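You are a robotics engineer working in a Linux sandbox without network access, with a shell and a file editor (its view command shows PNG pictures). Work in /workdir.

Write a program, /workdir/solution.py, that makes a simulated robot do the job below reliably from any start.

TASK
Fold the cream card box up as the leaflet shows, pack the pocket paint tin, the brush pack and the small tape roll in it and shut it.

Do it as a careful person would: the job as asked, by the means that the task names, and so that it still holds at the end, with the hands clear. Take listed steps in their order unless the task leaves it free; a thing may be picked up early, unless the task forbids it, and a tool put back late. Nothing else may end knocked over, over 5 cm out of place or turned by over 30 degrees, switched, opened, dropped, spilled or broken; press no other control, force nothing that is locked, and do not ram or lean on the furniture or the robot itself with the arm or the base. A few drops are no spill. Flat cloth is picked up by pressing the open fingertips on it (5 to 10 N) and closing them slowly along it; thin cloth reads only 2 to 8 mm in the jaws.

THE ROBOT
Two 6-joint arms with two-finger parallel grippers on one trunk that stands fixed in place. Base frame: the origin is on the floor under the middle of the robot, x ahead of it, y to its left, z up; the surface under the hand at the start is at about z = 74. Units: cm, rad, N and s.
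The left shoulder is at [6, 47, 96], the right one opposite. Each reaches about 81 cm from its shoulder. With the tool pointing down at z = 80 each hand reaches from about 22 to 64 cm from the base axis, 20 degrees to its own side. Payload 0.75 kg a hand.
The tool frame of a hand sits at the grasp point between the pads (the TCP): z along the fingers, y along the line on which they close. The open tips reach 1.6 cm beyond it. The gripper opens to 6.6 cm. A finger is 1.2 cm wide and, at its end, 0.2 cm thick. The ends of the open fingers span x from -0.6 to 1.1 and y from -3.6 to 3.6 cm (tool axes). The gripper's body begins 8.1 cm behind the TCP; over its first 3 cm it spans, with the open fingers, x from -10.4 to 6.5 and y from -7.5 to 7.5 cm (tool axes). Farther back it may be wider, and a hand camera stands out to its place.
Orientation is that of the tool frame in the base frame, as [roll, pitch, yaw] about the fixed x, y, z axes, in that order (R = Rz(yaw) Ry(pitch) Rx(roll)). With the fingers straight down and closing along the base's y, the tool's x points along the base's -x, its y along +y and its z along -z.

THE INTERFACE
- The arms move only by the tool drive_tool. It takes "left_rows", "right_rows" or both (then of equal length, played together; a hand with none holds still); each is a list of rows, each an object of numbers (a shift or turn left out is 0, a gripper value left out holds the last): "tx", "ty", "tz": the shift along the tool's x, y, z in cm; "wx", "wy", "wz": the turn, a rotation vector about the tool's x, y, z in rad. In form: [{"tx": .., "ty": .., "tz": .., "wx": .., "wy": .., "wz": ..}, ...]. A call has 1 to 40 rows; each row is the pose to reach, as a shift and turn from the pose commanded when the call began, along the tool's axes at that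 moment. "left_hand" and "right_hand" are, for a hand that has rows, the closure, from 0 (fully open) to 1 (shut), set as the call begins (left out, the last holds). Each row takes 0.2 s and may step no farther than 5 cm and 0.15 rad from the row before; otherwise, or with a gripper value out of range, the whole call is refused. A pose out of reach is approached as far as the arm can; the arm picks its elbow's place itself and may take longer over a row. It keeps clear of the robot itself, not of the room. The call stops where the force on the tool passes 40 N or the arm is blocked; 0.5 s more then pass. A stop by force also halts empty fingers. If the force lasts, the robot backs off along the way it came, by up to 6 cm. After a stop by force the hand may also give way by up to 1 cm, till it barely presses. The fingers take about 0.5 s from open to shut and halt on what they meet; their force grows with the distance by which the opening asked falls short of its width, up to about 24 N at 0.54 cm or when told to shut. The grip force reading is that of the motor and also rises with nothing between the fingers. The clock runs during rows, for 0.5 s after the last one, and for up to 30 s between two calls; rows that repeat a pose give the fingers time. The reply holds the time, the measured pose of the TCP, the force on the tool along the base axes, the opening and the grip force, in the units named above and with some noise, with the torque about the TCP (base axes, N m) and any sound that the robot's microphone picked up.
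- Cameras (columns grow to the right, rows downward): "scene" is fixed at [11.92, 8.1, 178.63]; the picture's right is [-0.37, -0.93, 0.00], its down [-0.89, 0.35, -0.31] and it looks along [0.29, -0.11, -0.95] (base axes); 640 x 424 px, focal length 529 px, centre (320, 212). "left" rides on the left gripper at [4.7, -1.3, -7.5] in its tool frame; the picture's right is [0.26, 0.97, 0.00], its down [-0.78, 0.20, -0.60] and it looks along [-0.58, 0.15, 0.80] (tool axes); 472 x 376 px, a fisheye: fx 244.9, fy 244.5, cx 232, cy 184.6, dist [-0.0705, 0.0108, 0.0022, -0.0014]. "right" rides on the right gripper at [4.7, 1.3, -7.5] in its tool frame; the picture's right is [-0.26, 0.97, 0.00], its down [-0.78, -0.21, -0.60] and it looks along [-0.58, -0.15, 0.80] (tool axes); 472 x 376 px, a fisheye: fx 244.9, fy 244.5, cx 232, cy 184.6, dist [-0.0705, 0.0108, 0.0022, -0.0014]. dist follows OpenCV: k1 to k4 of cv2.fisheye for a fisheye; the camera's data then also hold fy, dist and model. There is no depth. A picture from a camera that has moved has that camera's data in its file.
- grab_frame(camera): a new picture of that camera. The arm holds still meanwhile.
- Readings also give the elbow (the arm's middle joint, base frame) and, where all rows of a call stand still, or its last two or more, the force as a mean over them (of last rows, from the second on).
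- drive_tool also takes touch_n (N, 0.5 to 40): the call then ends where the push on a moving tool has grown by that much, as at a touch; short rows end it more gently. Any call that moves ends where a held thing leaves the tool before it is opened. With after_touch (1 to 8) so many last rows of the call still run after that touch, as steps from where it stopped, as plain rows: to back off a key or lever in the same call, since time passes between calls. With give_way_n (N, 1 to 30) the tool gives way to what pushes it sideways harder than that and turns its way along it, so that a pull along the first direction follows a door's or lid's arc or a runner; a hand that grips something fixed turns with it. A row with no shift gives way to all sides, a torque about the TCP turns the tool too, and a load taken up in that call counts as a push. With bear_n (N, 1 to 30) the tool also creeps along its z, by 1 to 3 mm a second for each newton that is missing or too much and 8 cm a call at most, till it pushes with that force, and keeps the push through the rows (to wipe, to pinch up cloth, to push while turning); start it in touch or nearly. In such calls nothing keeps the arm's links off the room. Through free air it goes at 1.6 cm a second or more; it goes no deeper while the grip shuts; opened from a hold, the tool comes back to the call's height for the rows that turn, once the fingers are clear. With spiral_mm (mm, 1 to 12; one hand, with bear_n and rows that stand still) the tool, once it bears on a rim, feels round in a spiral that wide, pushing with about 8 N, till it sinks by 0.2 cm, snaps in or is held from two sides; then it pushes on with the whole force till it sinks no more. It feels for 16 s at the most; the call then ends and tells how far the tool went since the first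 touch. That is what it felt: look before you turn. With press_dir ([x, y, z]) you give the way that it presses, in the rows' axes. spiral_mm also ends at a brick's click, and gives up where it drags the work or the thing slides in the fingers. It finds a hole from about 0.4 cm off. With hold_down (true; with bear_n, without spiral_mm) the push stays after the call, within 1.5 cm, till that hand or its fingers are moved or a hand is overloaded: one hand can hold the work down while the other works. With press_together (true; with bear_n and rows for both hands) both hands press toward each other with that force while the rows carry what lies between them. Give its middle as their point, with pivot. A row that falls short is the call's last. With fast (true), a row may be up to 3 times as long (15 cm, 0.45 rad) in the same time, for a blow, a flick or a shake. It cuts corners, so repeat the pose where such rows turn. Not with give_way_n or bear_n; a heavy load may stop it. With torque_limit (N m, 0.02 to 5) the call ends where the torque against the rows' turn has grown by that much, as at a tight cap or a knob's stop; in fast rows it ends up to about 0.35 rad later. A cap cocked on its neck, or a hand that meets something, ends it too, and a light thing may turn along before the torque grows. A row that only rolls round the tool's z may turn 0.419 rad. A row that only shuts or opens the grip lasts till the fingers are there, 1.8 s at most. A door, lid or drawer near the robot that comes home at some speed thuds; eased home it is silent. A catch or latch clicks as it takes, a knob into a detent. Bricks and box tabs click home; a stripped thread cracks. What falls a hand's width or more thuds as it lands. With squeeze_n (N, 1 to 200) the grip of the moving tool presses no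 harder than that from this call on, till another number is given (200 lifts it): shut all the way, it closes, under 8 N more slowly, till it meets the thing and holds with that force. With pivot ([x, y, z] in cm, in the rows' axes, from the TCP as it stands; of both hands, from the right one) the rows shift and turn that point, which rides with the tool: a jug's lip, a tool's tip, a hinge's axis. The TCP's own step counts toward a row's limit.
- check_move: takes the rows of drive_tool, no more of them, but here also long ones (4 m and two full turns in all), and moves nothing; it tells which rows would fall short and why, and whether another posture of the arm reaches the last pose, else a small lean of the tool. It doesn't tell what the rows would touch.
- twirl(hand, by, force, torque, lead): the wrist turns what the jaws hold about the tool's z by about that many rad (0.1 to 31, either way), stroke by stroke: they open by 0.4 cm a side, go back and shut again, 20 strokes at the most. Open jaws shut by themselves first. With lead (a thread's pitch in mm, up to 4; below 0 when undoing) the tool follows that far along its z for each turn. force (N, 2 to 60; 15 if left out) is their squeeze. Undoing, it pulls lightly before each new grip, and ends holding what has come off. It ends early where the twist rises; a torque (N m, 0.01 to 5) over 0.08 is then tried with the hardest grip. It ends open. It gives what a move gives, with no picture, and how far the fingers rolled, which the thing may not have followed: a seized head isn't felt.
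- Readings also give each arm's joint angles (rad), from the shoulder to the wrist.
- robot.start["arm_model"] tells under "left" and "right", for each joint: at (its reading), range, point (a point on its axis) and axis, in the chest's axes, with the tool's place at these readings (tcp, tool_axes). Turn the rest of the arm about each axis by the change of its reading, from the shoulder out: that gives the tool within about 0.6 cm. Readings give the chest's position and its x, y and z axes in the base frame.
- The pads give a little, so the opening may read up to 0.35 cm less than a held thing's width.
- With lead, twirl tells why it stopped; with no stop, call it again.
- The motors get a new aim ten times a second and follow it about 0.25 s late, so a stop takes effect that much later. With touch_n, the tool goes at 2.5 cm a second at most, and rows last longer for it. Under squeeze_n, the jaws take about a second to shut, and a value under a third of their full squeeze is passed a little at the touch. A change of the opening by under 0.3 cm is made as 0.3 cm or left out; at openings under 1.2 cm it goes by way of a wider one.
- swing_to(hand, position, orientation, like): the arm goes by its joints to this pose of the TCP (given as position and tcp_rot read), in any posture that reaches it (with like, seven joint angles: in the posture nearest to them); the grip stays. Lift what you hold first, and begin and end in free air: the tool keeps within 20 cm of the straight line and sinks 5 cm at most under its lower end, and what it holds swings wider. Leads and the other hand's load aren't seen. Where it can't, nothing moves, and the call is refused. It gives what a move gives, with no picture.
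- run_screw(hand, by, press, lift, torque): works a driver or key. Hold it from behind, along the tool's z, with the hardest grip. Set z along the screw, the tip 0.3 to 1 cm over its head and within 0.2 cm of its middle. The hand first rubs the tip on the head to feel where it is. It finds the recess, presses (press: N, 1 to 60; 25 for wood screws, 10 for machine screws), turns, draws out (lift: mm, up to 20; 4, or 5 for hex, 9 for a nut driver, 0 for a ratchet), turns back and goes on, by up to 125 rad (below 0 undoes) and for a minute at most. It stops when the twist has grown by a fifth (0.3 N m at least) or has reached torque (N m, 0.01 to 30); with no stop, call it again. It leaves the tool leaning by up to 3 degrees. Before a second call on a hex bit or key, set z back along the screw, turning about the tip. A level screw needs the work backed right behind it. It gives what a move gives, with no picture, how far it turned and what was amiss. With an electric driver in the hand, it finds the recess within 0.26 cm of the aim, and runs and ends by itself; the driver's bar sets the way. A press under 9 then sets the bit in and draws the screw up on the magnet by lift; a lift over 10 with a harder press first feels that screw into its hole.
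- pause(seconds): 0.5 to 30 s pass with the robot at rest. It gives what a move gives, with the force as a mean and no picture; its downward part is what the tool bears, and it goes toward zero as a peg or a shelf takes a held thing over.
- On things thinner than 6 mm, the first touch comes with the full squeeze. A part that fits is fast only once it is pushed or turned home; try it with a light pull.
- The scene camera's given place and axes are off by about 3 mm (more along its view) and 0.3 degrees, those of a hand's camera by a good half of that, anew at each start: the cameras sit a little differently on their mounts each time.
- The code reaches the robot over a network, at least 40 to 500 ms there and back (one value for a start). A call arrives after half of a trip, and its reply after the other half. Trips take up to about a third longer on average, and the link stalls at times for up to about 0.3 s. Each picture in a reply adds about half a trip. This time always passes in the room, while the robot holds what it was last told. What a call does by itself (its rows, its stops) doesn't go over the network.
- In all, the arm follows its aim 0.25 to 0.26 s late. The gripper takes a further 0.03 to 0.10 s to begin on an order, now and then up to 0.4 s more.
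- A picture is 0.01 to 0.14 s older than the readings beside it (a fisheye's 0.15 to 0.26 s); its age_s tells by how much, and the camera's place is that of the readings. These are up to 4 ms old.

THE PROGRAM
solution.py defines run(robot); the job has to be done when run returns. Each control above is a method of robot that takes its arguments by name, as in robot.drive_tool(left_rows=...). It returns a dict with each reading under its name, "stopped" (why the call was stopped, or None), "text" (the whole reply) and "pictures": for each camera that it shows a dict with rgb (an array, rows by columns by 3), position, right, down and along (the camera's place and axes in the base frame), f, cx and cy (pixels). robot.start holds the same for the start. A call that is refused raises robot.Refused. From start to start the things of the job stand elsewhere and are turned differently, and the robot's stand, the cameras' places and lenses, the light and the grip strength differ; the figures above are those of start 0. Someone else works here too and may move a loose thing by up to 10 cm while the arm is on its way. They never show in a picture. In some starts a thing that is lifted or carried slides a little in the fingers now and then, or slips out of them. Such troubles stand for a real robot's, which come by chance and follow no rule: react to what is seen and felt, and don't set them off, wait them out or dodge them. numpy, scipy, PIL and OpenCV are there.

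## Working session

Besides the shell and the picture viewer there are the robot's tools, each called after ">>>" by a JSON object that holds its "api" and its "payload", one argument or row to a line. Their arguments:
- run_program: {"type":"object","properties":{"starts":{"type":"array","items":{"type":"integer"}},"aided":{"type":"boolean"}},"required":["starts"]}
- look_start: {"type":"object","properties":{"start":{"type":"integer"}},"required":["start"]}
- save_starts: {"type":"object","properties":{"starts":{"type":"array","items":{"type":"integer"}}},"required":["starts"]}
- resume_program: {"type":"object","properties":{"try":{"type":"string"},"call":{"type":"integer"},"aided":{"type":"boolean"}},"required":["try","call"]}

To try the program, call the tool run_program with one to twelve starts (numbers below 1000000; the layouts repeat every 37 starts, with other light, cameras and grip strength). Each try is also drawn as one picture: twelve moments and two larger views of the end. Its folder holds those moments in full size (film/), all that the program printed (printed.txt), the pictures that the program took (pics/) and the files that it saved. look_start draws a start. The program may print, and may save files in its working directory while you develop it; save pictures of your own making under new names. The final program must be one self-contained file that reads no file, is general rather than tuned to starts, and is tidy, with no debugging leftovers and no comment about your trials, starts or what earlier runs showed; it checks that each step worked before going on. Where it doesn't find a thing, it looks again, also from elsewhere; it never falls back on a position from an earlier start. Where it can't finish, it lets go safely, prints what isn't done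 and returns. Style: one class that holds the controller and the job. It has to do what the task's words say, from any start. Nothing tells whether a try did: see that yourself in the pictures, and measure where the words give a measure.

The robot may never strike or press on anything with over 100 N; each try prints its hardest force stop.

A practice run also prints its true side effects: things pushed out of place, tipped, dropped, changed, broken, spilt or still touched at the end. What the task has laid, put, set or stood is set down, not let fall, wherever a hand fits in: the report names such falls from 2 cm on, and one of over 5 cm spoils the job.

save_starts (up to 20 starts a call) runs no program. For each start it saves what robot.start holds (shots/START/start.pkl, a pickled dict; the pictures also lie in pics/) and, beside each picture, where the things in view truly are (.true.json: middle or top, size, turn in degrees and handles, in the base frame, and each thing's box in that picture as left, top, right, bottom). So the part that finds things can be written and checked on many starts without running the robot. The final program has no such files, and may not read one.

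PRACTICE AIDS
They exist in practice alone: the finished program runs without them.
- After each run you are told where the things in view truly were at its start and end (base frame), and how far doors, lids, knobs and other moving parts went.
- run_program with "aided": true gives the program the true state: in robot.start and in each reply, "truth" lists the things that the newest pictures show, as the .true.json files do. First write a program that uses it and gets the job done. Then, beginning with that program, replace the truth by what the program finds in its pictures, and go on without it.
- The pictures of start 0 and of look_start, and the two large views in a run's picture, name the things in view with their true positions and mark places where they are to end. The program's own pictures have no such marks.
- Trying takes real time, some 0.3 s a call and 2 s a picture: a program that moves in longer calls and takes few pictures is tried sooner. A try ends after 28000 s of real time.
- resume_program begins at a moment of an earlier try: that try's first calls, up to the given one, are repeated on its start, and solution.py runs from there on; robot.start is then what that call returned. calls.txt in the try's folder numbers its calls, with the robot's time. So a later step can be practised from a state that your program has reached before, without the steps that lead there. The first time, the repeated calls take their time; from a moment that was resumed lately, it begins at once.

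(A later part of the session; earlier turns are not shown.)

```bash
cd /workdir/dev; cat p3.py; cat p4.py
```

```text
    # ---- box model
    @property
    def O(self): return vec(*self.x[PLACE][:2], self.table)

    @property
    def B(self): return turn(W, np.degrees(self.x[PLACE][2]))

    @property
    def angle(self): return dict(zip(HINGES, np.degrees(self.x[FOLDS])))

    def at(self, u, v, w=0.): return self.O + self.B @ vec(u, v, w)

    def doubt(self, where, spread):
        """Forget how part of the estimate hangs together with the rest."""
        index = np.arange(len(self.x))[where]
        self.P[index, :] = 0; self.P[:, index] = 0; self.P[index, index] = np.square(spread)

    def placed(self, name, angles=None):
        """Rotation and shift that carry a panel from the flat blank to its place in the box frame."""
        parent, hinge, out, _ = PANELS[name]
        if parent is None: return np.eye(3), np.zeros(3)
        angles = angles or self.angle
        R, t = self.placed(parent, angles); own = turn(np.cross(out, W), angles[name]); pivot = vec(*hinge, .15)
        return R @ own, t + R @ (pivot - own @ pivot)

    def panel_block(self, name):
        R, t = self.placed(name); outline = np.array(PANELS[name][3]); lo, hi = outline.min(0), outline.max(0)
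        return self.at(*(R @ vec(*(lo + hi) / 2, .15) + t)), self.B @ R, vec(*(hi - lo) / 2, .15)

    def frames(self, angles=None):
        """Every panel's rotation and shift from the flat blank to the base frame."""
        angles, O, B = angles or self.angle, self.O, self.B
        own = [self.placed(n, angles) for n in PANELS]
        return np.array([B @ R for R, _ in own]), np.array([O + B @ t for _, t in own])

    # ---- seeing
    @staticmethod
    def given(picture):
        u, _, v = np.linalg.svd(np.column_stack([picture['right'], picture['down'], picture['along']]))
        return np.array(picture['position'], float), u @ v

    def view(self, name, picture=None):
        picture = picture or self.call('grab_frame', camera=name)['pictures'][name]
        rgb = np.float32(picture['rgb']) + 4
        view = dict(picture, name=name, pose=self.given(picture), shade=cv2.GaussianBlur(np.log(rgb.mean(2)), (0, 0), .7),
                    warmth=cv2.GaussianBlur(np.log(rgb[..., 0] / rgb[..., 2]), (0, 0), 1.), red=cv2.GaussianBlur(np.log(rgb[..., 0] / rgb[..., 1]), (0, 0), 1.))
        view['black'] = np.percentile(view['shade'], 96) - 1.2
        view['robot'] = np.vstack([self.hand_balls(h)[:10] * [1, 1, 1, 1.15] if h == name else np.vstack([self.hand_balls(h), self.arm_balls(h)]) for h in HANDS])
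        if name in HANDS:
            R = view['pose'][1] @ self.mount[name][1].T
            view['q'] = self.ik(name, view['pose'][0] - R @ self.mount[name][0], R)
        return view

    def eye(self, view):
        """Where the camera truly stood, by the present estimate."""
        name, (p, R) = view['name'], view['pose']
        if name in HANDS:
            (p0, R0, _), (p1, R1, _) = self.fk(name, view['q']), self.fk(name, view['q'] + self.x[JOINTS[name]] + self.x[SLACK])
            p, R = p1 + R1 @ R0.T @ (p - p0), R1 @ R0.T @ R
        seat = self.x[SEAT[name]]
        return p + R @ seat[:3], R @ exp_rot(seat[3:])

    @staticmethod
    def project(view, eye, points):
        d = (points - eye[0]) @ eye[1]
        if view.get('model') == 'fisheye':
            r = np.hypot(d[..., 0], d[..., 1]) + 1e-9; a = np.minimum(np.arctan2(r, d[..., 2]), 1.5)
            scale = a * np.polyval([*view['dist'][::-1], 1], a * a) / r
        else:
            scale = 1 / np.maximum(d[..., 2], 1e-3)
        return d[..., :2] * scale[..., None] * [view['f'], view.get('fy', view['f'])] + [view['cx'], view['cy']]

    @staticmethod
    def sample(image, pixels): return map_coordinates(image, [pixels[..., 1], pixels[..., 0]], order=1, mode='nearest')

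    @staticmethod
    def first_hit(frames, origin, points):
        """How far along the rays to points (1 is at the point) the card is first met."""
        nearest = np.full(len(points), np.inf)
        for R, t, (normals, limits) in zip(*frames, HULLS):
            o = R.T @ (origin - t); d = (points - origin) @ R
            s = (.15 - o[2]) / (d[:, 2] + 1e-9)
            hit = (s > 0) & ((o[:2] + d[:, :2] * s[:, None]) @ normals.T < limits).all(1)
            nearest[hit] = np.minimum(nearest, s)[hit]
        return nearest

    def in_sight(self, view, X):
        """Which of the points X lie within the picture and not behind the robot."""
        eye = self.eye(view); ray = X - eye[0]; depth = np.linalg.norm(ray, axis=1); half = np.array(view['shade'].shape[::-1]) / 2
        centre = view['robot'][:, :3] - eye[0]; along = ray @ centre.T / depth[:, None]; s = np.clip(along, 0, depth[:, None])
        return ((np.abs(self.project(view, eye, X) - half) < half - 6).all(1) & (ray @ eye[1][:, 2] > .55 * depth)
                & (s * s - 2 * s * along + (centre**2).sum(1) > view['robot'][:, 3]**2).all(1))

    def outline(self, view, angles=None, only=None):
        """The card's edges that the view should show: panel, point in the blank, pixel, normal in the picture, and whether it stands clear of other card."""
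        eye, frames = self.eye(view), self.frames(angles)
        panel, point, tangent, normal, cut = EDGES if only is None else (e[only[EDGES[0]]] for e in EDGES)
        R = frames[0][panel]; X = np.einsum('nij,nj->ni', R, point) + frames[1][panel]
        ray = X - eye[0]; depth = np.linalg.norm(ray, axis=1)
        across = np.cross(ray, np.einsum('nij,nj->ni', R, tangent)); across /= np.linalg.norm(across, axis=1)[:, None]
        facing = np.einsum('nij,nj,ni->n', R, normal, across); across *= np.where(facing < 0, -1, 1)[:, None]
        face = .15 * np.sign((R[:, :, 2] * across).sum(1))
        X, point = X + R[:, :, 2] * face[:, None], point + np.outer(face, W)
        pixel = self.project(view, eye, X); along = self.project(view, eye, X + .05 * np.einsum('nij,nj->ni', R, tangent)) - pixel
        n = along[:, ::-1] * [1, -1] / (np.linalg.norm(along, axis=1)[:, None] + 1e-9)
        n *= np.sign(((self.project(view, eye, X + .05 * across) - pixel) * n).sum(1))[:, None]
        beside = self.first_hit(frames, eye[0], X + across * (.25 + depth[:, None] * .008))
        clear = np.isinf(beside) & np.isinf(self.first_hit(frames, eye[0], X + across * .06))
        seen = (self.first_hit(frames, eye[0], X - across * .2) > 1 - 1 / depth) & (clear | cut & (beside > 1 + .8 / depth))
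        seen &= self.in_sight(view, X) & (np.linalg.norm(along, axis=1) > .02 * view['f'] / depth)
        seen &= np.minimum(self.sample(view['shade'], pixel - 4 * n), self.sample(view['shade'], pixel + 4 * n)) > view['black']
        return panel[seen], point[seen], pixel[seen], n[seen], clear[seen]

    def contrast(self, view, pixel, n, clear, reach):
        """The strength of a card's edge at half-pixel steps along the normals."""
        at = pixel[:, None] + np.arange(-reach - 3, reach + 3.1, .5)[None, :, None] * n[:, None]
        shade, warmth = self.sample(view['shade'], at), self.sample(view['warmth'], at)
        step, tint = shade[:, 4:-8] - shade[:, 8:-4], warmth[:, 4:-8] - warmth[:, 8:-4]
        lighter, warmer = shade[:, :-12] - shade[:, 12:], warmth[:, :-12] - warmth[:, 12:]
        against_table = np.hypot(step, 2 * tint) * ((warmer > .08) | (warmer > -.03) & (lighter > .2)) * (lighter < 1.05)
        return np.where(clear[:, None], against_table, np.abs(step) * (np.abs(lighter) < .8))

    def slopes(self, view, panel, point, n):
        """Where points of the card lie along the normals n in the picture, and how that changes with the estimate."""
        eye, (Rs, ts), name = self.eye(view), self.frames(), view['name']
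        X = np.einsum('nij,nj->ni', Rs[panel], point) + ts[panel]
        at = (self.project(view, eye, X) * n).sum(1)
        g = np.column_stack([(self.project(view, eye, X + d * 1e-3) * n).sum(1) - at for d in np.eye(3)]) * 1e3
        def spin(centre): return np.cross(X - centre, g)
        J = np.zeros((len(X), len(self.x)))
        J[:, SEAT[name]] = -np.hstack([g @ eye[1], spin(eye[0]) @ eye[1]])
        if name in HANDS:
            tcp, _, arm = self.fk(name, view['q'] + self.x[JOINTS[name]])
            J[:, JOINTS[name]] = J[:, SLACK] = -np.hstack([g, spin(tcp)]) @ arm
        J[:, PLACE] = np.column_stack([g[:, :2], spin(self.O)[:, 2]])
        for i, (_, hinge, out, _) in enumerate(list(PANELS.values())[1:]):
            J[:, FOLDS.start + i] = spin(Rs[i + 1] @ vec(*hinge, .15) + ts[i + 1]) @ (Rs[i + 1] @ np.cross(out, W)) * CARRIES[panel, i]
        return at, J, np.linalg.norm(g, axis=1)

    def correct(self, prior, J, error, weight):
        """One step of the estimate toward what was measured; gives the covariance after it."""
        H = J.T @ (J * weight[:, None])
        after = np.linalg.solve(np.eye(len(prior)) + self.P @ H, self.P)
        self.x = prior + after @ (J.T @ (weight * error) + H @ (self.x - prior))
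        return (after + after.T) / 2

    def align(self, view, prior, reaches):
        """Draw the model's edges onto the picture's; gives the covariance, how many points agree and how many should be seen."""
        after, agree, pixel = self.P, 0, ()
        for reach in reaches:
            panel, point, pixel, n, clear = self.outline(view)
            if len(pixel) < 8: return self.P, 0, len(pixel)
            strength = self.contrast(view, pixel, n, clear, reach)
            best = np.clip((strength * (1 - .5 * np.linspace(-1, 1, strength.shape[1])**2)).argmax(1), 1, strength.shape[1] - 2)
            a, b, c = (strength[np.arange(len(best)), best + k] for k in (-1, 0, 1))
            found = (b > np.where(clear, .12, .07)) & (b >= a) & (b >= c)
            target = (pixel * n).sum(1) - reach + (best + np.clip((a - c) / (2 * a - 4 * b + 2 * c - 1e-6), -.5, .5)) / 2
            for _ in range(2):
                at, J, scale = self.slopes(view, panel, point, n)
                noise = np.hypot(.7, .06 * scale) * np.where(clear, 1, 2.5)
                after = self.correct(prior, J, target - at, found / noise**2 / (1 + ((target - at) / (.3 * reach))**2)**2)
            agree = (found & (np.abs(target - at) < 1.2) & clear).sum()
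        return after, agree, clear.sum()

    def observe(self, view, tries=1):
        """Update the estimate from a picture; false, and no change, if the picture does not bear the model out."""
        self.doubt(SLACK, vec(1.5, 2, 2.5, 4, 5, 4) * 1e-3)
        prior, results = self.x.copy(), []
        panel, point, _, n, _ = self.outline(view)
        if len(panel) < 8: return False
        J = self.slopes(view, panel, point, n)[1]
        spread = np.sqrt(np.percentile(((J @ self.P) * J).sum(1), 80))
        reaches = [r for r in (26, 18, 12, 8, 5) if r < 3.5 * spread + 2] + [3, 3]
        sizes, modes = np.linalg.eigh(self.P @ J.T @ J @ self.P)
        kicks = [self.P @ J.T @ J @ m for m in modes.T[::-1][:3]]
        kicks = [k * 1.2 * spread / np.sqrt(np.mean((J @ k)**2) + 1e-12) * s for k in kicks for s in (1, -1)]
        for kick in ([0] + kicks)[:tries]:
            self.x = prior + kick
            after, agree, expected = self.align(view, prior, reaches)
            results.append((agree - .3 * expected, agree, expected, self.x, after))
            if agree > .8 * expected and agree > 40: break
        _, agree, expected, x, after = max(results, key=lambda r: r[0])
        good = agree > max(.55 * expected, 20)
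        self.note('see', view['name'], agree, expected, len(results), 'spread %.1f' % spread, '' if good else 'REJECTED')
        self.x, self.P = (x, after) if good else (prior, self.P)
        self.x[SLACK] = 0
        return good

    def plan(self, view, image, height, grid):
        """The picture as a map of the level plane at a height over the table."""
        pixels = np.float32(self.project(view, self.eye(view), np.dstack([*grid, np.full_like(grid[0], self.table + height)])))
        return cv2.remap(image, pixels, None, cv2.INTER_LINEAR, borderMode=cv2.BORDER_REPLICATE)

    def search(self, view, yaws):
        """Find the box anywhere on the table by its outline."""
        cell, half = .4, 90
        grid = np.meshgrid(np.arange(-20, 110, cell), np.arange(-70, 90, cell))
        shade, warmth = (self.plan(view, view[k], .2, grid) for k in ('shade', 'warmth'))
        floor = np.percentile(shade[100:280, 110:220], 90) - 1.
        gx, gy = (cv2.Sobel(np.maximum(shade, floor) + 2 * warmth, cv2.CV_32F, *d) / 8 for d in ((1, 0), (0, 1)))
        size = np.hypot(gx, gy) + .06; gx, gy = (cv2.GaussianBlur(g / size, (0, 0), 1.) for g in (gx, gy))
        eye, best = self.eye(view)[0], (-np.inf,)
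        for yaw in yaws:
            self.x[PLACE][2] = np.radians(yaw); shape = np.zeros((2 * half + 1,) * 2, np.uint8)
            for R, t, panel in zip(*self.frames(), PANELS.values()):
                X = np.column_stack([panel[3], np.full(len(panel[3]), .15)]) @ R.T + t
                X = eye + (X - eye) * ((self.table + .2 - eye[2]) / (X[:, 2:] - eye[2]))
                cv2.fillPoly(shape, [np.int32(((X - self.O)[:, :2] / cell + half) * 16)], 255, cv2.LINE_AA, 4)
            score = sum(cv2.filter2D(g, -1, cv2.Sobel(np.float32(shape), cv2.CV_32F, *d)) for g, d in ((gx, (1, 0)), (gy, (0, 1))))
            i = np.unravel_index(score.argmax(), score.shape)
            if score[i] > best[0]: best = score[i], grid[0][i], grid[1][i], np.radians(yaw)
        self.x[PLACE] = best[1:]; self.doubt(PLACE, (.6, .6, .03))
        return self.observe(view, 7)

    def finger_corner(self, view, pixel):
        x, y = np.round(pixel).astype(int) - 16
        patch = cv2.resize(np.float32(view['rgb'][y:y + 32, x:x + 32]).mean(2), None, fx=4, fy=4, interpolation=cv2.INTER_CUBIC)
        dark, light = np.percentile(patch[-12:], 15), np.percentile(patch[:12], 10)
        labels = cv2.connectedComponents(np.uint8(patch < dark + min(light - dark, 90) / 2))[1]
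        rows, columns = np.nonzero(labels == np.bincount(labels[-1], minlength=2)[1:].argmax() + 1)
        if light < dark + 30 or not len(rows) or rows.min() < 4: return vec(np.nan, np.nan)
        return (vec(columns[rows <= rows.min() + 1].mean(), rows.min()) + .5) / 4 - .5 + [x, y]

    def seat_camera(self, h, views):
        """Tell how the camera sits on the hand from where it shows the open fingers' corners."""
        p, R = self.mount[h]
        def pixels(seat): return self.project(views[0], (p + R @ seat[:3], R @ exp_rot(seat[3:])), CORNERS)
        seen = np.array([np.ravel([self.finger_corner(v, c) for c in pixels(np.zeros(6))]) for v in views])
        if (np.isfinite(seen).sum(0) < 2).any(): return
        seat, J = self.x[SEAT[h]], np.zeros((4, len(self.x)))
        J[:, SEAT[h]] = np.column_stack([(pixels(seat + d) - pixels(seat)).ravel() * 1e4 for d in np.eye(6) * 1e-4])
        self.P = self.correct(self.x.copy(), J, np.nanmedian(seen, 0) - pixels(seat).ravel(), np.full(4, 1.5))

    def calibrate(self, h):
        """Look at the flat blank from several postures, which tells how far the arm's joints are off their readings."""
< truncated lines 237-320 >
...push=(way * .35 - W) * force, rows=2)
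        self.move(h, [(vec(*p[:2], z), R) for p in path], step=.7, ease=2, push=(way * .35 - W) * force)
        self.shift(h, 0, push=-force * W, rows=2)

    def presser(self, hands, spots, path, avoid=None):
        """Hand, point and attitude for pressing on one of spots (cost, u, v) and following path(point)."""
        ways = []
        for h in hands:
            options = [(extra + c, [(p, R)], (h, p, R)) for extra, u, v in spots for p in [self.at(u, v, .3)] if min(p[0], path(p)[-1][0]) > self.near + 2
                       for c, R in self.attitudes(h, p)]
            ways += [(cost + 20 * max(0, 1 - self.margin(h, [(x, R) for x in path(p)], 0, avoid)), (h, p, R))
                     for cost, _, (_, p, R) in self.ranked(h, options, 0, keep=40, avoid=avoid, panels=self.standing())]
        self.note('presser', round(min(w[0] for w in ways)))
        return min(ways, key=lambda w: w[0])[1]

    def turn_box(self):
        """Pin one end of the box with the right hand and swing the other round with the left."""
        yaw = np.degrees(self.x[PLACE][2])
        pins = [(0, 0, -15.5), (4, 0, -10.6)] if self.angle['front'] + abs(self.angle['inner']) < 8 else [(0, 0, -3), (2, 0, 0)]
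        _, pin, R = self.presser(['right'], pins, lambda p: [p])
        def path(p): return [pin + turn(W, -a) @ (p - pin) for a in np.linspace(0, yaw * 1.05 + 2.5 * np.sign(yaw), 6)[1:]]
        spots = [(0, u, 10.6) for u in (-11, 11) if self.angle['far'] + self.angle['near'] < 5] + [(3, u, 25) for u in (-6, 0, 6)] + [(10, 0, 10.6)] * (pins[0][2] < -10)
        _, p, S = self.presser(['left'], spots, path, self.balls('right', pin, R, 0))
        self.hold('right', pin, R, 4); self.hold('left', p, S, 11)
        self.slide('left', path(self.goal['left'][0]), 11)
        self.let_go('left'); self.let_go('right')

    def drag_box(self, to):
        flat = [(0, 0, 10.6), (3, 0, 16), (0, 0, -3), (0, 0, 2)] + [(1, 0, -10.6)] * bool(self.angle['front'] < 5)
        h, p, R = self.presser(HANDS, flat, lambda p: [p + to - self.O])
        self.park(HANDS[h == 'left']); self.hold(h, p, R, 8)
        self.slide(h, [self.goal[h][0] + to - self.O], 8)
        self.x[PLACE][:2] = to[:2]
        self.let_go(h)

    def lead_box(self, to):
        """Take the finished tray by its double wall, which also sets it square."""
        h = 'right'
        def ends(R):
            p, back = self.at(0, -7.8, 3.1), self.B.T
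            return [(p, R), (to + back @ (p - self.O), back @ R)]
        R = self.best(h, [(c, ends(R), R) for c, R in self.squared(self.B[:, 1])], 4)
        self.travel(h, ends(R)[0][0] - 7 * R[:, 2], R, grip=4, squeeze_n=200)
        self.look(h)
        start, end = ends(R)
        self.move(h, [start], step=1.5, ease=2)
        self.grip(h, 0, rows=8, squeeze_n=16)
        if not .5 < self.gap(h) < 1.4: raise InterruptedError('the double wall is not in the fingers')
        self.move(h, [end], step=.8, swing=.02, ease=2, push=-1.5 * W)
        self.grip(h, 4, squeeze_n=200)
        self.shift(h, -6 * end[1][:, 2], step=1.5)
        self.x[PLACE] = *to[:2], 0

    def place_box(self, x, y, slack=1.1):
        """Bring the box to a place on the table, square to its edges."""
        self.place = x, y; to = vec(x, y, self.table)
        def askew(): return abs(np.degrees(self.x[PLACE][2])) > (6 if self.angle['far'] < 5 else 9) * slack**.5
        for _ in range(8):
            if not askew() and np.linalg.norm(to - self.O) < slack: return
            self.step('moving the box into reach', lambda: self.lead_box(to) if self.firm else self.turn_box() if askew() else self.drag_box(to))
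        if np.linalg.norm(to - self.O) > 3: raise RuntimeError('moving the box into reach')

    def relocate(self, work, gap, cost):
        """If there is a free place where the work on the box is much better within reach, bring the box there and begin the step anew."""
        room = self.room_map([footprint(n, p) for n, p in self.items.items() if n not in self.packed])
        Rs, ts = self.frames(); rim = (np.einsum('nij,nj->ni', Rs[EDGES[0]], EDGES[1]) + ts[EDGES[0]])[:, :2]
        best = cost - 16, None
        for x, y in itertools.product(np.arange(max(self.near + 7.5, 34), self.far - 15, 2), np.arange(max(self.right + 5.5, -17) if self.packed else max(self.right + 10, -8), self.right + 43, 2)):
            d = vec(x, y, self.table) - self.O; far = np.linalg.norm(d)
            if far < 1.5 or far > 13 or min(room(rim + d[:2] * t).min() for t in (.3, .6, 1)) < min(1.2, room(rim).min() - .1): continue
            for h in work:
                options = [(c + far, [(p + d, *rest) for p, *rest in poses], None) for c, poses, _ in work[h] if c + far < best[0]
                           and all(p[2] > self.table + 1.2 or p[0] + d[0] - 3.3 * abs(R[0, 1]) > self.near + 1 for p, R, *_ in poses)]
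                best = min([best] + [(c, (x, y)) for c, *_ in self.ranked(h, options, gap)], key=lambda b: b[0])
        self.note('relocate', round(cost), best)
        if best[1]:
            self.place_box(*best[1])
            raise InterruptedError('the box has been brought into reach')

    def box_track(self, places):
        """The outlines that the box's panels cover as it is turned square and dragged through places."""
        pin = self.at(0, -15.5); yaw = np.degrees(self.x[PLACE][2])
        poses = [(pin + turn(W, -a) @ (self.O - pin), yaw - a) for a in np.linspace(0, yaw, 4)]
        for x, y in places: poses += [(p, 0) for p in np.linspace(poses[-1][0], vec(x, y, 0), 8)]
        shapes = [(np.column_stack([p[3], np.zeros(len(p[3]))]) @ R.T + t) for n, p in PANELS.items() for R, t in [self.placed(n)]]
        return [(shape @ turn(W, a).T + p)[:, :2] for p, a in poses for shape in shapes]

    def room_map(self, outlines):
        """A function that tells how far points on the table lie from the outlines."""
        image = np.ones((400, 400), np.uint8)
        for outline in outlines: cv2.fillPoly(image, [np.int32((outline + [0, 55]) * 4 * 16)], 0, shift=4)
        distance = cv2.distanceTransform(image, cv2.DIST_L2, 5) / 4
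        return lambda points: self.sample(distance, (points + [0, 55]) * 4)

    def parking(self, name, items, room, reach, spacing):
        """The nearest pose for a thing, lying along x, that room finds clear and that keeps its distance from the other things."""
        places = np.dstack(np.meshgrid(np.arange(self.near, self.far, .5), np.arange(self.right, self.right + 22, .5))).reshape(-1, 2)
        half = SIZES[name][:2] / 2
        shape = places[:, None] + np.dstack(np.meshgrid(np.linspace(-1, 1, 7), np.linspace(-1, 1, 3))).reshape(-1, 2) * half
        others = self.room_map([footprint(n, p) for n, p in items.items() if n != name])
        fingers = places[:, None] + [[0, half[1] + 1], [0, -half[1] - 1]]
        good = ((room(shape).min(1) > 0) & (others(shape).min(1) > spacing) & (others(fingers).min(1) > 1.8) & (places - half > [self.near + .6, self.right + .6]).all(1)
                & (np.linalg.norm(places - self.arm['right']['point'][1][:2], axis=1) < reach))
        if good.any(): return vec(*min(places[good], key=lambda p: np.linalg.norm(p - items[name][:2]) - min(p[1] - half[1] - self.right, 2)), 0)

    def plan_room(self, xs):
        """Choose where the box is folded, and the new places of the things that lie in the way."""
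        plans = []
        for y in np.arange(min(3, self.right + 37.5), 18):
            pry = [footprint('tape roll', vec(xs[-1], y - 19.5, 0))]
            distance = self.room_map(self.box_track([(x, y) for x in xs]) + pry)
            for order in itertools.permutations(self.items):
                items, moves = dict(self.items), []
                for name in order:
                    outline = footprint(name, items[name])
                    if distance(np.linspace(outline, np.roll(outline, 1, 0), 6)).min() > 1.3: continue
                    items[name] = self.parking(name, items, lambda p: distance(p) - 1.9, 61, 1.3)
                    if items[name] is None: break
                    moves.append((name, items[name]))
                else: plans.append((y * 1.5 + max(y - 7, 0) * 3 + sum(4 + np.linalg.norm((p - self.items[n])[:2]) * .2 for n, p in moves), y, moves))
            if plans and y > min(p[1] for p in plans) + 4: break
        if not plans: raise RuntimeError('there is no room to fold the box')
        return min(plans, key=lambda p: p[0])[1:]

    def look_down(self, x, y, height):
        R = upright(V); self.travel('right', self.reachable('right', vec(x, y, self.table + height), R), R, grip=6.6); self.wait(.5)
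        return self.view('right')

    def find(self, name):
        """Look for a thing, first where it was seen last and then from other places."""
        posts = [(self.near + dx, self.right + dy, 16) for dx, dy in ((6, 9), (22, 8), (34, 4), (12, 22), (26, 20))]
        for i, post in enumerate([None] + posts):
            if post is None and name not in self.items:
                pose = self.spot(self.overview(), name)
                if pose is None: continue
                self.items[name] = pose
            x, y, z = post or (*self.items[name][:2] - [7, 0], 12)
            view = self.look_down(max(x, 22), y, z)
            poses = {n: self.spot(view, n) for n in SIZES}
            self.items.update({n: p for n, p in poses.items() if p is not None})
            if poses[name] is not None: return
        raise RuntimeError(f'the {name} is not to be seen')

    def grasps(self, name, to, rise):
        """(cost, poses, tag) of the ways to take a thing and bring it to a pose."""
        pose, round_ = self.items[name], name == 'tape roll'
        for spin, tip, cant in itertools.product(range(0, 360, 30) if round_ else (0, 180), (0, 12, -12, 23, -23, 33, -33), (0, 6, -6)):
            G = turn(W, spin) @ lean(U, tip) @ lean(V, cant) @ upright(V)
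            for change in range(-120, 121, 30) if round_ else (to[2] - pose[2] + 90) % 180 - 90 + vec(0, 180, -180):
                def poses(G=G, change=change):
                    return [(vec(*(pose + (to - pose) * t)[:2], self.table + .5 + .5 * abs(G[2, 0]) + z), turn(W, pose[2] + change * t) @ G)
                            for t, z in ((0, 0), (0, rise), (.33, rise), (.67, rise), (1, rise), (1, .3 * (rise > 4)))]
                yield abs(tip) * .4 + abs(cant) * 1.5 + abs(change) * .02, poses, (G, change)

    def fetch(self, name):
        """Slide a thing that can't be taken where it lies to a better place."""
        h, p = 'right', vec(*self.items[name][:2], self.table + SIZES[name][2])
        room = self.room_map(self.box_track([])[:len(PANELS)] + [footprint(n, x) for n, x in self.items.items() if n != name])
        outline = footprint(name, self.items[name]); outline = np.linspace(outline, np.roll(outline, 1, 0), 5).reshape(-1, 2)
        def merit(d):
            clear = [room(outline + d[:2] * t).min() for t in np.linspace(0, 1, 8)]
            if min(clear) < min(clear[0], 1) - .1 or (outline + d[:2] < [self.near + .6, self.right + .6]).any(): return -np.inf
            return min(clear[-1], 3.5) * 3 - max(np.linalg.norm((p + d - self.arm[h]['point'][1])[:2]), 55) - np.linalg.norm(d) * .1
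        d = max((heading(a) * r for a in range(0, 360, 15) for r in range(2, 17)), key=merit)
        if np.isinf(merit(d)): raise RuntimeError(f'the {name} is hemmed in')
        R = self.best(h, [(c, [(p, R), (p + d, R)], R) for c, R in self.attitudes(h, p)], 0, panels=self.standing())
        self.travel(h, p - 7 * R[:, 2], R, grip=6.6)
        p = vec(*self.confirm(name)[:2], p[2])
        self.grip(h, 0, rows=1, squeeze_n=200)
        self.press(h, p, 7); self.slide(h, [p + d], 7); self.let_go(h)

    def confirm(self, name):
        self.wait(.5)
        pose, known = self.spot(self.view('right'), name), self.items[name]
        if pose is None: raise InterruptedError(f'the {name} is not under the hand')
        pose[2] = known[2] + (pose[2] - known[2] + 90) % 180 - 90
        self.items[name] = pose
        if np.linalg.norm((pose - known) * [1, 1, .1]) > 1.5: raise InterruptedError(f'the {name} has moved')
        return pose

    def carry(self, name, to, rise, then=np.zeros(3)):
        """Take a thing, lift it by rise, lower it at to, slide it on by then and let it go."""
        h, width = 'right', SIZES[name][1]
        opening = min(width + 1.9, 6.6)
        cost, poses, (G, change) = self.ranked(h, self.grasps(name, to, rise), width + .8, enough=.6, panels=self.standing(), items=set(self.items) - {name})[0]
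        self.note('grasp', name, round(cost), np.round(G[:, 2], 2), round(change))
        if cost > 45: return self.fetch(name)
        (p, R), known = poses[0], self.items[name]
        self.travel(h, p - 7.5 * R[:, 2], R, grip=6.6, squeeze_n=200)
        pose = self.confirm(name)
        p, R = vec(*pose[:2], p[2]), turn(W, pose[2] - known[2]) @ R
        self.move(h, [(p - 3 * R[:, 2], R), (p, R)], step=.9, ease=2, grip=opening)
        self.grip(h, 0, rows=10, squeeze_n=8)
        if abs(self.gap(h) - width + .15) > .6: raise InterruptedError(f'the {name} is not in the fingers')
        self.load = name
        self.shift(h, rise * W, step=1.5)
        self.move(h, poses[2:5], step=2., ease=2)
        if self.gap(h) < width - .8: raise InterruptedError(f'the {name} has slipped')
        self.go(h, poses[5][0] + W * .5, step=1., ease=2)
        if then.any(): self.shift(h, then, step=.6, ease=2)
        self.shift(h, -.6 * W, step=.25, push=-1. * W)
        self.load = None
        self.grip(h, min(width + .7, 6.6), squeeze_n=200)
        self.shift(h, -8 * self.goal[h][1][:, 2], step=1.5)
        self.items[name] = vec(*(to + then)[:2], to[2])

    def make_room(self, xs):
        """Put aside what lies in the box's way; gives the y at which it is to be folded."""
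        for _ in range(9):
            y, moves = self.plan_room(xs)
            self.note('room', y, moves)
            if not moves: return y
            try: self.carry(*moves[0], 2.4)
            except InterruptedError as why: self.back_off(why)
            self.find(moves[0][0])
        raise RuntimeError('making room for the box')

    def lies_packed(self, name):
        x, y, yaw = self.items[name]; u, v = ((footprint(name, self.items[name]) - self.O[:2]) @ self.B[:2, :2]).T
        return np.abs(u).max() < 7.2 and v.min() > -6.9 and v.max() < 7.4

    def pack(self, name):
        def put():
            u, v, yaw = BERTHS[name]; short = 2 * (name == 'brush pack')
            self.carry(name, vec(*self.at(u, v - short)[:2], yaw + np.degrees(self.x[PLACE][2])), 6, self.B[:, 1] * short)
        self.find(name)
        self.attempt(f'packing the {name}', lambda: self.lies_packed(name), put, 6, lambda: (self.survey(), self.find(name)))
        self.packed.append(name)
```

```bash
cd /workdir/dev; cat p5.py
```

```text
    # ---- folding
    def hinge(self, name, along):
        """A point on a flat-lying panel's hinge, and the panel's outward direction, in the base frame."""
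        _, (u, v), out, _ = PANELS[name]
        return self.at(*(vec(u, along, .15) if out[0] else vec(along, v, .15))), self.B @ out

    @staticmethod
    def pad(p, R, out, gap, finger=1):
        """The pose that puts the end of the outer (1) or inner (-1) finger at p."""
        return p - R[:, 1] * np.sign(R[:, 1] @ out) * finger * gap / 2, R

    def pad_now(self, h, out, finger=1):
        p, R = self.tip(h)
        return p + R[:, 1] * np.sign(R[:, 1] @ out) * finger * self.gap(h) / 2

    @staticmethod
    def arc(pivot, out, radius, deg, off=0.):
        return pivot + (radius * cosd(deg) + off * sind(deg)) * out + (radius * sind(deg) - off * cosd(deg)) * W

    def pry(self, h, name, along, width, R, force=14):
        """Press a fingertip against the flat panel's edge, so that it drags the edge up along its arc."""
        pivot, out = self.hinge(name, along)
        edge = pivot + out * width; edge[2] = self.table
        self.go(h, *self.pad(edge + out * .8 + W * 1.5, R, out, 6.6), step=1.5, ease=2)
        self.go(h, *self.pad(edge + out * .7 + W * (.5 * abs(R[2, 0]) + .1), R, out, 6.6), step=.4, push=-5 * W)
        edge[2] = self.pad_now(h, out)[2]
        self.go(h, *self.pad(edge + out * .1, R, out, 6.6), step=.3, push=-4 * W - 5 * out)
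        self.shift(h, 0, push=-force * out - 3 * W, rows=5)
        pivot = self.pad_now(h, out) - out * width
        self.goal[h] = self.tip(h)[0], R
        for marks, push in (((4, 10, 16, 21), force), ((27, 33), force - 3), ((40, 48), force - 7)):
            self.move(h, [self.pad(self.arc(pivot, out, width, a), R, out, 6.6) for a in marks], step=.3, push=-push * out)
            self.wait(2.5)
            if (self.goal[h][0] - self.tip(h)[0]) @ out > 1.8: break
        self.goal[h], self.push[h] = (self.tip(h)[0], R), np.zeros(3)
        self.move(h, [self.pad(pivot + out * a + W * z, R, out, 6.6) for a, z in ((width, 3), (width + 1, 3))], step=.8)

    def pry_options(self, name, width, alongs, sweep, hands=HANDS, aside=4.):
        """The ways to pry a panel up at one place on its edge and then, nearer the hand's own side, lead the pad through sweep."""
        work = {h: [] for h in hands}
        for h, along, sideways, flip in itertools.product(hands, alongs, (0, 10, 20, 30, 38, -10, -20, -30), (1, -1)):
            pivot, out = self.hinge(name, along)
            side = np.cross(W, out); side *= np.sign(side @ self.toward(h, pivot))
            R = lean(out, 7) @ lean(side, sideways) @ upright(out * flip)
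            then = np.clip(along + aside * np.sign(side @ (self.hinge(name, along + 1)[0] - pivot)), min(alongs), max(alongs))
            poses = [(*self.pad(pivot + out * a + W * z, R, out, 6.6), 6.6) for a, z in ((width + .8, 0), (width * .6, width * .7), (-.5, 3))]
            poses += [(*self.pad(self.hinge(name, then)[0] + out * a + W * z, R, out, 3.3), 3.3) for a, z in [(width + .8, .4)] + sweep]
            work[h].append((abs(sideways - 10) * .7 + abs(along - np.mean(alongs)) * .5, poses, (along, then, R, sideways)))
        return work

    def scoop(self, h, pivot, out, width, R):
        """Get behind a panel that has been pried up, and carry its edge along on the pad."""
        self.move(h, [self.pad(pivot + out * (width + 1) + W * z, R, out, 3.3) for z in (6, .7)], step=1.5, grip=3.3)
        self.move(h, [self.pad(self.arc(pivot, out, width, a) - out * .2 - W * z, R, out, 3.3) for a, z in ((20, 1.1), (35, 1.4), (50, 1.5), (65, 1.5))], step=.6, push=-2 * out)

    def start_fold(self, name, width, alongs, sweep, holds, **options):
        """Hold the card, and get the other hand's finger behind a panel; gives both hands, the hinge and the finger's attitude."""
        h, (along, then, R, *info), other, hold = self.team(self.pry_options(name, width, alongs, sweep, **options), 6.6, lambda tag: holds(tag[0]))
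        self.note(name, along, then, info)
        self.park(h); self.hold(other, *hold)
        self.shift(other, 0, push=-20 * W + 6 * self.hinge(name, along)[1])
        for force in (14, 14, 17, 17, 0):
            pivot, out = self.hinge(name, along)
            self.travel(h, *self.pad(pivot + out * (width + 2) + 7 * W, R, out, 6.6), grip=6.6, height=7, squeeze_n=200)
            self.look(h, name)
            if self.angle[name] + sum(self.angle[n] for n in ('rim', 'front') if name == 'inner') > 12: break
            if not force: raise InterruptedError(f'the {name} panel stays flat')
            self.pry(h, name, along, width, R, force)
        pivot, out = self.hinge(name, then)
        self.scoop(h, pivot, out, width, R)
        return h, other, pivot, out, R

    def fold(self, name, width, to, alongs, holds, force=3):
        """Raise a flat panel and bend it far enough over for it to stay standing."""
        r = width - 1.1
        h, other, pivot, out, R = self.start_fold(name, width, alongs, [(0, r), (r * cosd(to), r * sind(to))], holds)
        corner, aim, bent = .55 * abs(R[2, 0]) * W, min(to, 144), 0
        def reach(r, a, off=0): return self.pad(self.arc(pivot, out, r, a, off) + corner * np.clip((a - 85) / 40, 0, 1), R, out, 3.3)
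        self.move(h, [reach(r, a, .2) for a in np.linspace(85, aim, 5)], step=.8, push=-3 * W * (to > 120))
        for _ in range(10):
            self.wait(2)
            d = self.pad_now(h, out) - corner - pivot; before, bent = bent, np.degrees(np.arctan2(d[2], d @ out)) % 360 + 4
            self.note('bent', round(bent))
            if bent > to - 2: break
            aim = min(max(aim + 7 * (bent < before + 3), min(bent + 12, to + 4)), bent + 30)
            self.move(h, [reach(r, aim, .2)], step=.4, rows=2, push=-force * W * (to > 120))
        self.wait(2)
        self.move(h, [reach(r + .2, a, .4) for a in np.linspace(to - 20, to * .6 - 28, 4)], step=1.5)
        self.park(h); self.let_go(other)

    def wall_point(self, u, front, rim, roll, r, off=0.):
        """A point on the inner wall's outer face, when it is rolled over by roll, of which the rim's crease takes its part."""
        M, t = self.placed('inner', dict(self.angle, front=front, rim=rim, inner=roll - rim))
        return self.at(*(M @ vec(u, -13.76 - r, -.1 - off) + t))

    def raise_front(self):
        """Stand the front wall up and break the crease of the inner wall."""
        sweep = [(0, 1.5), (-4, 5.5), (-8.5, 6)]
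        h, other, _, out, R = self.start_fold('inner', 4.64, (-2, 0, 2), sweep, self.base_spots, hands=('right',), aside=0)
        u = (self.B.T @ (self.goal[h][0] - self.O))[0]
        def lead(*marks, **options): self.move(h, [self.pad(self.wall_point(u, front, 12, roll, r), R, out, 3.3) for front, roll, r in marks], **options)
        lead((15, 62, 3.2), (30, 60, 3), (45, 60, 2.8), (60, 60, 2.6), (75, 65, 2.6), (90, 70, 2.6), (90, 90, 2.6), (90, 108, 2.8), step=.8)
        self.wait(4)
        lead((88, 70, 3), (60, 60, 3), (40, 55, 3), step=1.5)
        self.shift(h, 3 * W + out * 2)
        self.park(h); self.let_go(other)

    @staticmethod
    def base_spots(_): return [(c, 0, v) for c, v in ((0, 3.5), (1, 1.5), (2, 5.5), (2, -.5))]

    def comb(self, h, u, R):
        """Roll the inner wall down with one open finger while the other keeps the front wall upright. The finger slides away from the creases, so that both bend."""
        out, angle = -self.B[:, 1], self.angle
        first = angle['rim'] + angle['inner']
        def stroke(front, roll, tilt, off=0.):
            roll = max(roll, first); r = np.interp(roll, (70, 135), (1.7, 3.4))
            p = self.wall_point(u, front, max(angle['rim'], np.interp(roll, (45, 75, 110, 135, 168), (0, 22, 60, 78, 72))), roll, r, off)
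            gap = 4.4 if front < 90 else np.clip((self.at(u, -8.45) - p) @ out / cosd(tilt), 1.5, 4.4)
            return self.pad(p, lean(out, tilt) @ R, out, gap, -1), gap, (out * (12 * -sind(front + roll) + 8 * cosd(front + roll)) + W * (12 * cosd(front + roll) + 8 * sind(front + roll))) / r
        self.move(h, [stroke(angle['front'], 0, 10, off)[0] for off in (2.5, 1)], grip=4.4, step=1.5)
        self.move(h, [stroke(*mark, 10)[0] for mark in ((angle['front'], 0), (angle['front'] + 15, 53), (80, 64), (88, 74))], step=.8)
        for roll, tilt in ((85, 10), (97, 10), (110, 10), (122, 10), (134, 8), (145, 6), (156, 3), (168, 0)):
            pose, gap, push = stroke(90, roll, tilt)
            if roll > first: self.move(h, [pose], grip=gap, rows=5, step=.5, push=push)

    def roll_in(self, h='right', other='left'):
        """Comb the inner wall down, pinch the double wall, and press its ridge till the tabs click."""
        out = -self.B[:, 1]
        def pinch(u, R): return self.at(u, -7.75, 1.3), R
        work = {h: [(c * .5 + abs(u), [(self.at(u, -15, 7), lean(out, 10) @ R, 4.4), (self.at(u, -6.5, 5), lean(out, 10) @ R, 4.4), (*pinch(u, R), 1.5)], (u, R))
                    for u in (0, -1.5) for c, R in self.squared(out, (0, 8, 16, 24))]}
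        _, (u, R), _, hold = self.team(work, 4.4, self.base_spots)
        presses = [(abs(way) * .05 + abs(deg - 38) * .3 + abs(abs(w) - 6), [(self.at(w, -7.85, 5.3), S), (self.at(w, -7.85, 5.3) - 5 * S[:, 2], S)], (w, S))
                   for w in (-7, -6, -5, 5, 6, 7) for deg in (28, 35, 42) for way in range(-60, 91, 15) for flip in (1, -1)
                   for S in [lean(turn(W, way) @ -out, deg) @ upright(self.B[:, 0] * flip)]]
        w, S = self.best(other, presses, 0, avoid=self.balls(h, *pinch(u, R), 1.5), panels=['near', 'far']); self.note('ridge', u, w, np.round(self.B.T @ S[:, 2], 2), np.round(self.B.T @ R[:, 2], 2))
        self.park(h); self.hold(other, *hold)
        self.travel(h, *self.pad(self.at(u, -16, 10), lean(out, 10) @ R, out, 4.4, -1), grip=6.6, squeeze_n=200)
        self.look(h, 'front', 'inner')
        self.heard = ''
        self.comb(h, u, R)
        self.go(h, *pinch(u, R), step=.4)
        self.grip(h, 0, rows=6, squeeze_n=12); self.grip(h, 0, squeeze_n=3)
        self.note('pinch', self.gap(h))
        if not .5 < self.gap(h) < 1.25: raise InterruptedError('the double wall is not in the fingers')
        self.let_go(other)
        ridge = self.at(w, (self.B.T @ (self.pad_now(h, out) - self.O))[1] + .38, 5.3)
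        self.travel(other, ridge + 3 * W, S, grip=0); self.go(other, ridge + 1.1 * W, step=.6)
        ridge += out * ((ridge - self.tip(other)[0]) @ out) * .7
        def slipped(): return self.tip(other)[0][2] < ridge[2] - .9
        for force, squeeze in ((8, 0), (16, 0), (21, 0), (21, 8), (24, 2), (27, 12), (27, 2)):
            if squeeze: self.grip(h, 0, rows=6, squeeze_n=squeeze)
            self.go(other, ridge, push=-force * W, rows=5); self.wait(1)
            if 'click' in self.heard or slipped(): break
        if 'click' in self.heard and not slipped():
            self.grip(h, 1.3, rows=6)
            self.go(other, ridge - .15 * W, push=-20 * W, rows=5); self.wait(2)
        self.go(other, ridge + 3 * W - 2 * out, step=.6)
        self.grip(h, 6.6, rows=6, squeeze_n=200)
        self.shift(h, 7 * W)

    def press_rim(self, h, force):
        """Lay the back of the shut fingers on the front wall's rim."""
        out = self.B[:, 1]
        def rest(): return self.at(0, -6.9, 4.75)
        S = self.best(h, [(c, [(rest(), lean(out, -40) @ R)], lean(out, -40) @ R) for c, R in self.squared(out)], 0)
        self.hover(h, rest(), S)
        self.go(h, rest() + 2 * W); self.go(h, rest() + .5 * W, step=.6); self.go(h, rest(), step=.3, push=-force * W); self.wait(2)

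    def wait(self, seconds): self.call('pause', seconds=seconds)

    def fold_side(self, name, to):
        s = PANELS[name][2][0]
        self.fold(name, 4.95, to, (-5.5, -3, 0, 3, 5.5), lambda v: [(c, -s * u, v) for c, u in ((0, 3), (1, 5), (0, 1), (1, -1))], 8)

    def right_side(self, name):
        """Push a side upright again; the crease's friction keeps it there."""
        s = PANELS[name][2][0]
        def touch(a, v, R):
            M, t = self.placed(name, dict(self.angle, **{name: a}))
            return self.at(*(M @ vec(s * 13.6, v, -.7) + t)) + 1.4 * R[:, 2], R
        first = self.angle[name] - 18
        work = {h: [(c, [touch(a, v, R) for a in (first, 95)], (v, R)) for v in (-4, 0, 4) for c, R in self.attitudes(h, self.at(s * 9, v), (0, 12, 24, 32))] for h in HANDS}
        h, (v, R), other, hold = self.team(work, 0, self.any_spots)
        self.park(h); self.hold(other, *hold, force=15)
        self.travel(h, *touch(first, v, R), grip=0)
        self.move(h, [touch(95, v, R)], step=.4, push=-2 * s * self.B[:, 0])
        self.wait(2)
        self.move(h, [touch(70, v, R)], step=.5)
        self.park(h); self.let_go(other)

    def any_spots(self, _):
        return [(0, u, v) for u in (-4, 0, 4) for v in (-4, 0, 4)] + [(14, 0, 10.5), (25, 0, 16)] + [(14, 0, -10.5), (25, 0, -16)] * bool(self.angle['front'] < 5)

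    def straddle_ear(self, name, a, tilt, flip, clear=0.):
        """The pose in which one open finger touches the ear's outer face, turned by a, and the other the side's inner face."""
        side, (_, v), out, _ = PANELS[name]
        angles = dict(self.angle, **{side: 83, name: a})
        (M, t), (N, n) = self.placed(name, angles), self.placed(side, angles)
        inward, along = self.B @ N[:, 2] * vec(1, 1, 0), -self.B @ out
        p, roll = self.at(*(M @ vec(PANELS[side][2][0] * 11, v + out[1] * 3.8, -.8) + t)), 0
        p[2] = self.table + np.interp(a, (60, 120), (3, 1.3))
        def under_edge(X, R, t):
            local = ((X - self.O) @ self.B - t) @ R
            return local[np.abs(local[:, 0]) < max(13.6, np.abs(local[:, 0]).min() + .1)]
        for _ in range(7):
            y = along * cosd(roll) + inward * sind(roll)
            R = lean(np.cross(W, y) * -np.sign(np.cross(W, along)[0]), tilt) @ upright(unit(y) * flip)
            pusher, prop = (under_edge(p + y * d + (RIDGES * [1, k * flip, 1]) @ R.T, *plane) for d, k, plane in ((0, -1, (M, t)), (6.6, 1, (N, n))))
            middle = under_edge(p[None], M, t)[0]
            move = self.B @ M @ vec(0, v + out[1] * 3.8 - middle[1], -clear - pusher[:, 2].max()) * vec(1, 1, 0)
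            p = p + move
            roll = np.clip(roll + 9.5 * (.3 + clear + np.interp(a, (80, 130), (0, 1)) - prop[:, 2].min() - move @ inward), -70, 70)
        return p + y * 3.3, R

    def fold_ear(self, name, to):
        """The side would tip and wedge the ear against the card below it, so one finger props it while the other leads the ear round."""
        first = self.angle[name]
        def sweep(tag, angles): return [self.straddle_ear(name, a, *tag) for a in angles]
        options = [(tilt * .6, poses, (tilt, flip)) for tilt in (0, 10, 18, 25, 32) for flip in (1, -1) for poses in [sweep((tilt, flip), np.linspace(first, to, 5))]]
        h, tag, other, hold = self.team(dict.fromkeys(HANDS, options), 6.6, self.any_spots)
        self.note(name, tag)
        self.park(h); self.hold(other, *hold, force=15)
        p, R = self.straddle_ear(name, first, *tag, .9)
        self.travel(h, p - 4 * R[:, 2], R, grip=6.6, squeeze_n=200)
        self.go(h, p, step=1., ease=1)
        self.move(h, sweep(tag, np.linspace(first, to, 16)), step=.8)
        self.wait(4)
        self.move(h, sweep(tag, np.linspace(to - 20, to * .62 - 30, 5)), step=1.5)
        self.park(h); self.let_go(other)

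    def fold_wing(self, name, to):
        s = PANELS[name][2][0]
        self.fold(name, 4.13, to, (20, 22.3, 24.5), lambda v: [(abs(w - v) * 4 + c, -s * u, w) for w in (16, 18, 20, 22.3, 24.5) for c, u in ((0, 3), (0, 5), (1, 0))])

    def fold_flap(self, name, to):
        self.fold('flap', 4.18, to, (-4, 0, 4), lambda u: [(c + abs(w - u) * 2, w, v) for c, v in ((0, 23), (2, 21), (5, 19)) for w in (-4, -2, 0, 2, 4)])

    def lid_point(self, back, lid, r, inside=0.):
        M, t = self.placed('lid', dict(self.angle, back=back, lid=lid))
        return self.at(*(M @ vec(0, 13.06 + r, inside) + t))

    def best(self, h, options, gap, **room):
        cost, _, tag = self.ranked(h, options, gap, **room)[0]
        self.note('best', h, round(cost))
        return tag

    def squared(self, out, sideways=(0, 10, 20, 30)):
        """(cost, R) of the ways the jaws may close along out."""
        side = np.cross(W, out)
        return [(abs(deg), lean(side, deg) @ upright(out * flip)) for flip in (1, -1) for deg in sorted({*sideways, *(-d for d in sideways)})]

    def flap_point(self, back, lid, flap, r, inside=0.):
        M, t = self.placed('flap', dict(self.angle, back=back, lid=lid, flap=flap))
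        return self.at(*(M @ vec(0, 28.4 + r, inside) + t))

    def lift_lid(self, h, to=52):
        out, flap = self.B[:, 1], self.angle['flap']
        def held(back, R):
            lid, bend = min(back / 4, 9), flap + 6 - back * .35
            return self.flap_point(back, lid, bend, 2.2, .15), lean(out, 90 - back - lid - bend) @ R
        R = self.best(h, [(c, [held(0, R), held(to, R)], R) for c, R in self.squared(out, (0,))], 3)
        p, S = held(0, R)
        self.travel(h, p - 4 * S[:, 2], S, grip=3)
        self.go(h, p, step=1.5, ease=2)
        self.grip(h, 0, rows=8, squeeze_n=9)
        self.move(h, [held(a, R) for a in np.linspace(0, to, 7)[1:]], step=1.2, push=2 * W)
        self.wait(4)
        self.move(h, [held(a, R) for a in (38, 24)], step=1.5)
        self.grip(h, 4, squeeze_n=200)
        self.shift(h, -6 * self.goal[h][1][:, 2])

    def raise_lid(self, h, other):
        """Stand the back wall up and tip the lid forward; one finger ends on the lid, the other behind the wall."""
        out = self.B[:, 1]
        def behind(back, lid, r):
            slope = max(back + lid, 78)
            p = self.lid_point(back, lid, 15.3) - (out * cosd(slope) + W * sind(slope)) * (15.3 - r) + out * .2
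            return p + W * max(0, self.table + .6 - p[2])
        self.park(h); self.press_rim(other, 14)
        if self.angle['back'] < 12: self.lift_lid(h)
        R = self.best(h, [(c, [(p, lean(out, 42) @ R) for p in (self.at(0, 30, 1.5), behind(88, 12, 12), self.at(0, 6, 6.5))], lean(out, 42) @ R) for c, R in self.squared(out, (0,))], 0)
        def lead(gap, *marks, **options):
            for m in marks: self.move(h, [self.pad(behind(*m), R, out, gap, -1)], grip=gap, **options)
        back, lid = self.angle['back'], self.angle['lid']
        if back < 35:
            self.travel(h, self.at(0, 33, 3), R, grip=0); self.go(h, self.at(0, 31, .8))
            lead(0, (10, 0, 12), (24, 0, 11), (36, 7, 11), (50, 10, 11), (64, 12, 11.5), (78, 12, 12.3), (88, 12, 8), step=1.2)
            lead(1.5, (88, 12, 8), rows=2); lead(4, (88, 12, 8), rows=2); lead(6.6, (88, 12, 8), (90, 20, 6.5), (90, 35, 6), step=1.2)
        else:
            self.travel(h, *self.pad(behind(back, lid, 7) + 3 * out, R, out, 6.6, -1), grip=6.6)
            lead(6.6, (back, lid, 7), (70, lid, 6.5), (86, lid, 6), step=.8)
        lid = np.clip(lid + 8, 55, 66)
        lead(6.6, (90, lid, 5.1 / sind(lid)), step=.4, push=-2 * out - 2 * W)
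        self.shift(h, 0, push=-1.5 * W, rows=2)
        self.let_go(other); self.shift(other, -5 * out + W)
        self.x[FOLDS][[HINGES.index('back'), HINGES.index('lid')]] = np.radians([89, lid])

    def tuck(self, h, other):
        """Take the corner between lid and flap in the jaws, bend the flap under, lower it into the box and press the lid home."""
        out = self.B[:, 1]
        def straddle(lid, flap, r, R):
            a, b = self.lid_point(89, lid, 12.6), self.flap_point(89, lid, flap, r)
            d = a - b
            return (a + b) / 2, lean(out, -np.degrees(np.arctan2(d[2], d @ out))) @ R, np.linalg.norm(d)
        R = self.best(h, [(c, [straddle(a, f, 3.3, R) for a, f in ((55, 50), (78, 108))], R) for c, R in self.squared(out, (0,))], 4)
        flap, lid = self.angle['flap'], self.angle['lid']
        p, S, gap = straddle(lid - 6, flap - 16, 3.6, R)
        self.travel(h, p - 4 * S[:, 2], S, grip=6.6, height=16, squeeze_n=200)
        self.look(h, 'back', 'lid', 'flap')
        flap, lid = self.angle['flap'], np.clip(self.angle['back'] + self.angle['lid'] - 86, 60, 70)
        for mark in ((lid - 8, flap - 14, 3.6), (lid, flap - 14, 3.6), (lid + 2, flap, 3.6), (max(lid + 3, 67), 80, 3.5), (max(lid + 4, 69), 96, 3.3), (max(lid + 5, 71), 110, 3.2),
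                     (75, 110, 3.1), (79.5, 108, 2.8)):
            p, S, gap = straddle(*mark, R)
            self.go(h, p, S, grip=gap, rows=5, step=.5, push=3 * out if mark[1] > 75 else None)
        top = self.lid_point(89, 80, 12.6)
        for deg, gap in ((30, gap), (15, 4.5), (10, 6.6)): self.move(h, [self.pad(top, lean(out, -deg) @ R, out, gap)], grip=gap, rows=4, step=.4)
        self.x[FOLDS][[HINGES.index(n) for n in ('back', 'lid', 'flap')]] = np.radians([89, 80, 92])
        self.look(h, 'flap')
        if self.angle['flap'] < 78: raise InterruptedError('the flap has not gone in')
        for a in (84, 88, 93): self.move(h, [self.pad(self.lid_point(89, a, 12.6), R, out, 6.6)], rows=4, step=.4, push=-(a - 82) * W)
        self.wait(2)
        self.shift(other, 3 * W + 5 * out)
        self.shift(h, 1.5 * W, step=.3); self.shift(h, 8 * W); self.wait(5)
```

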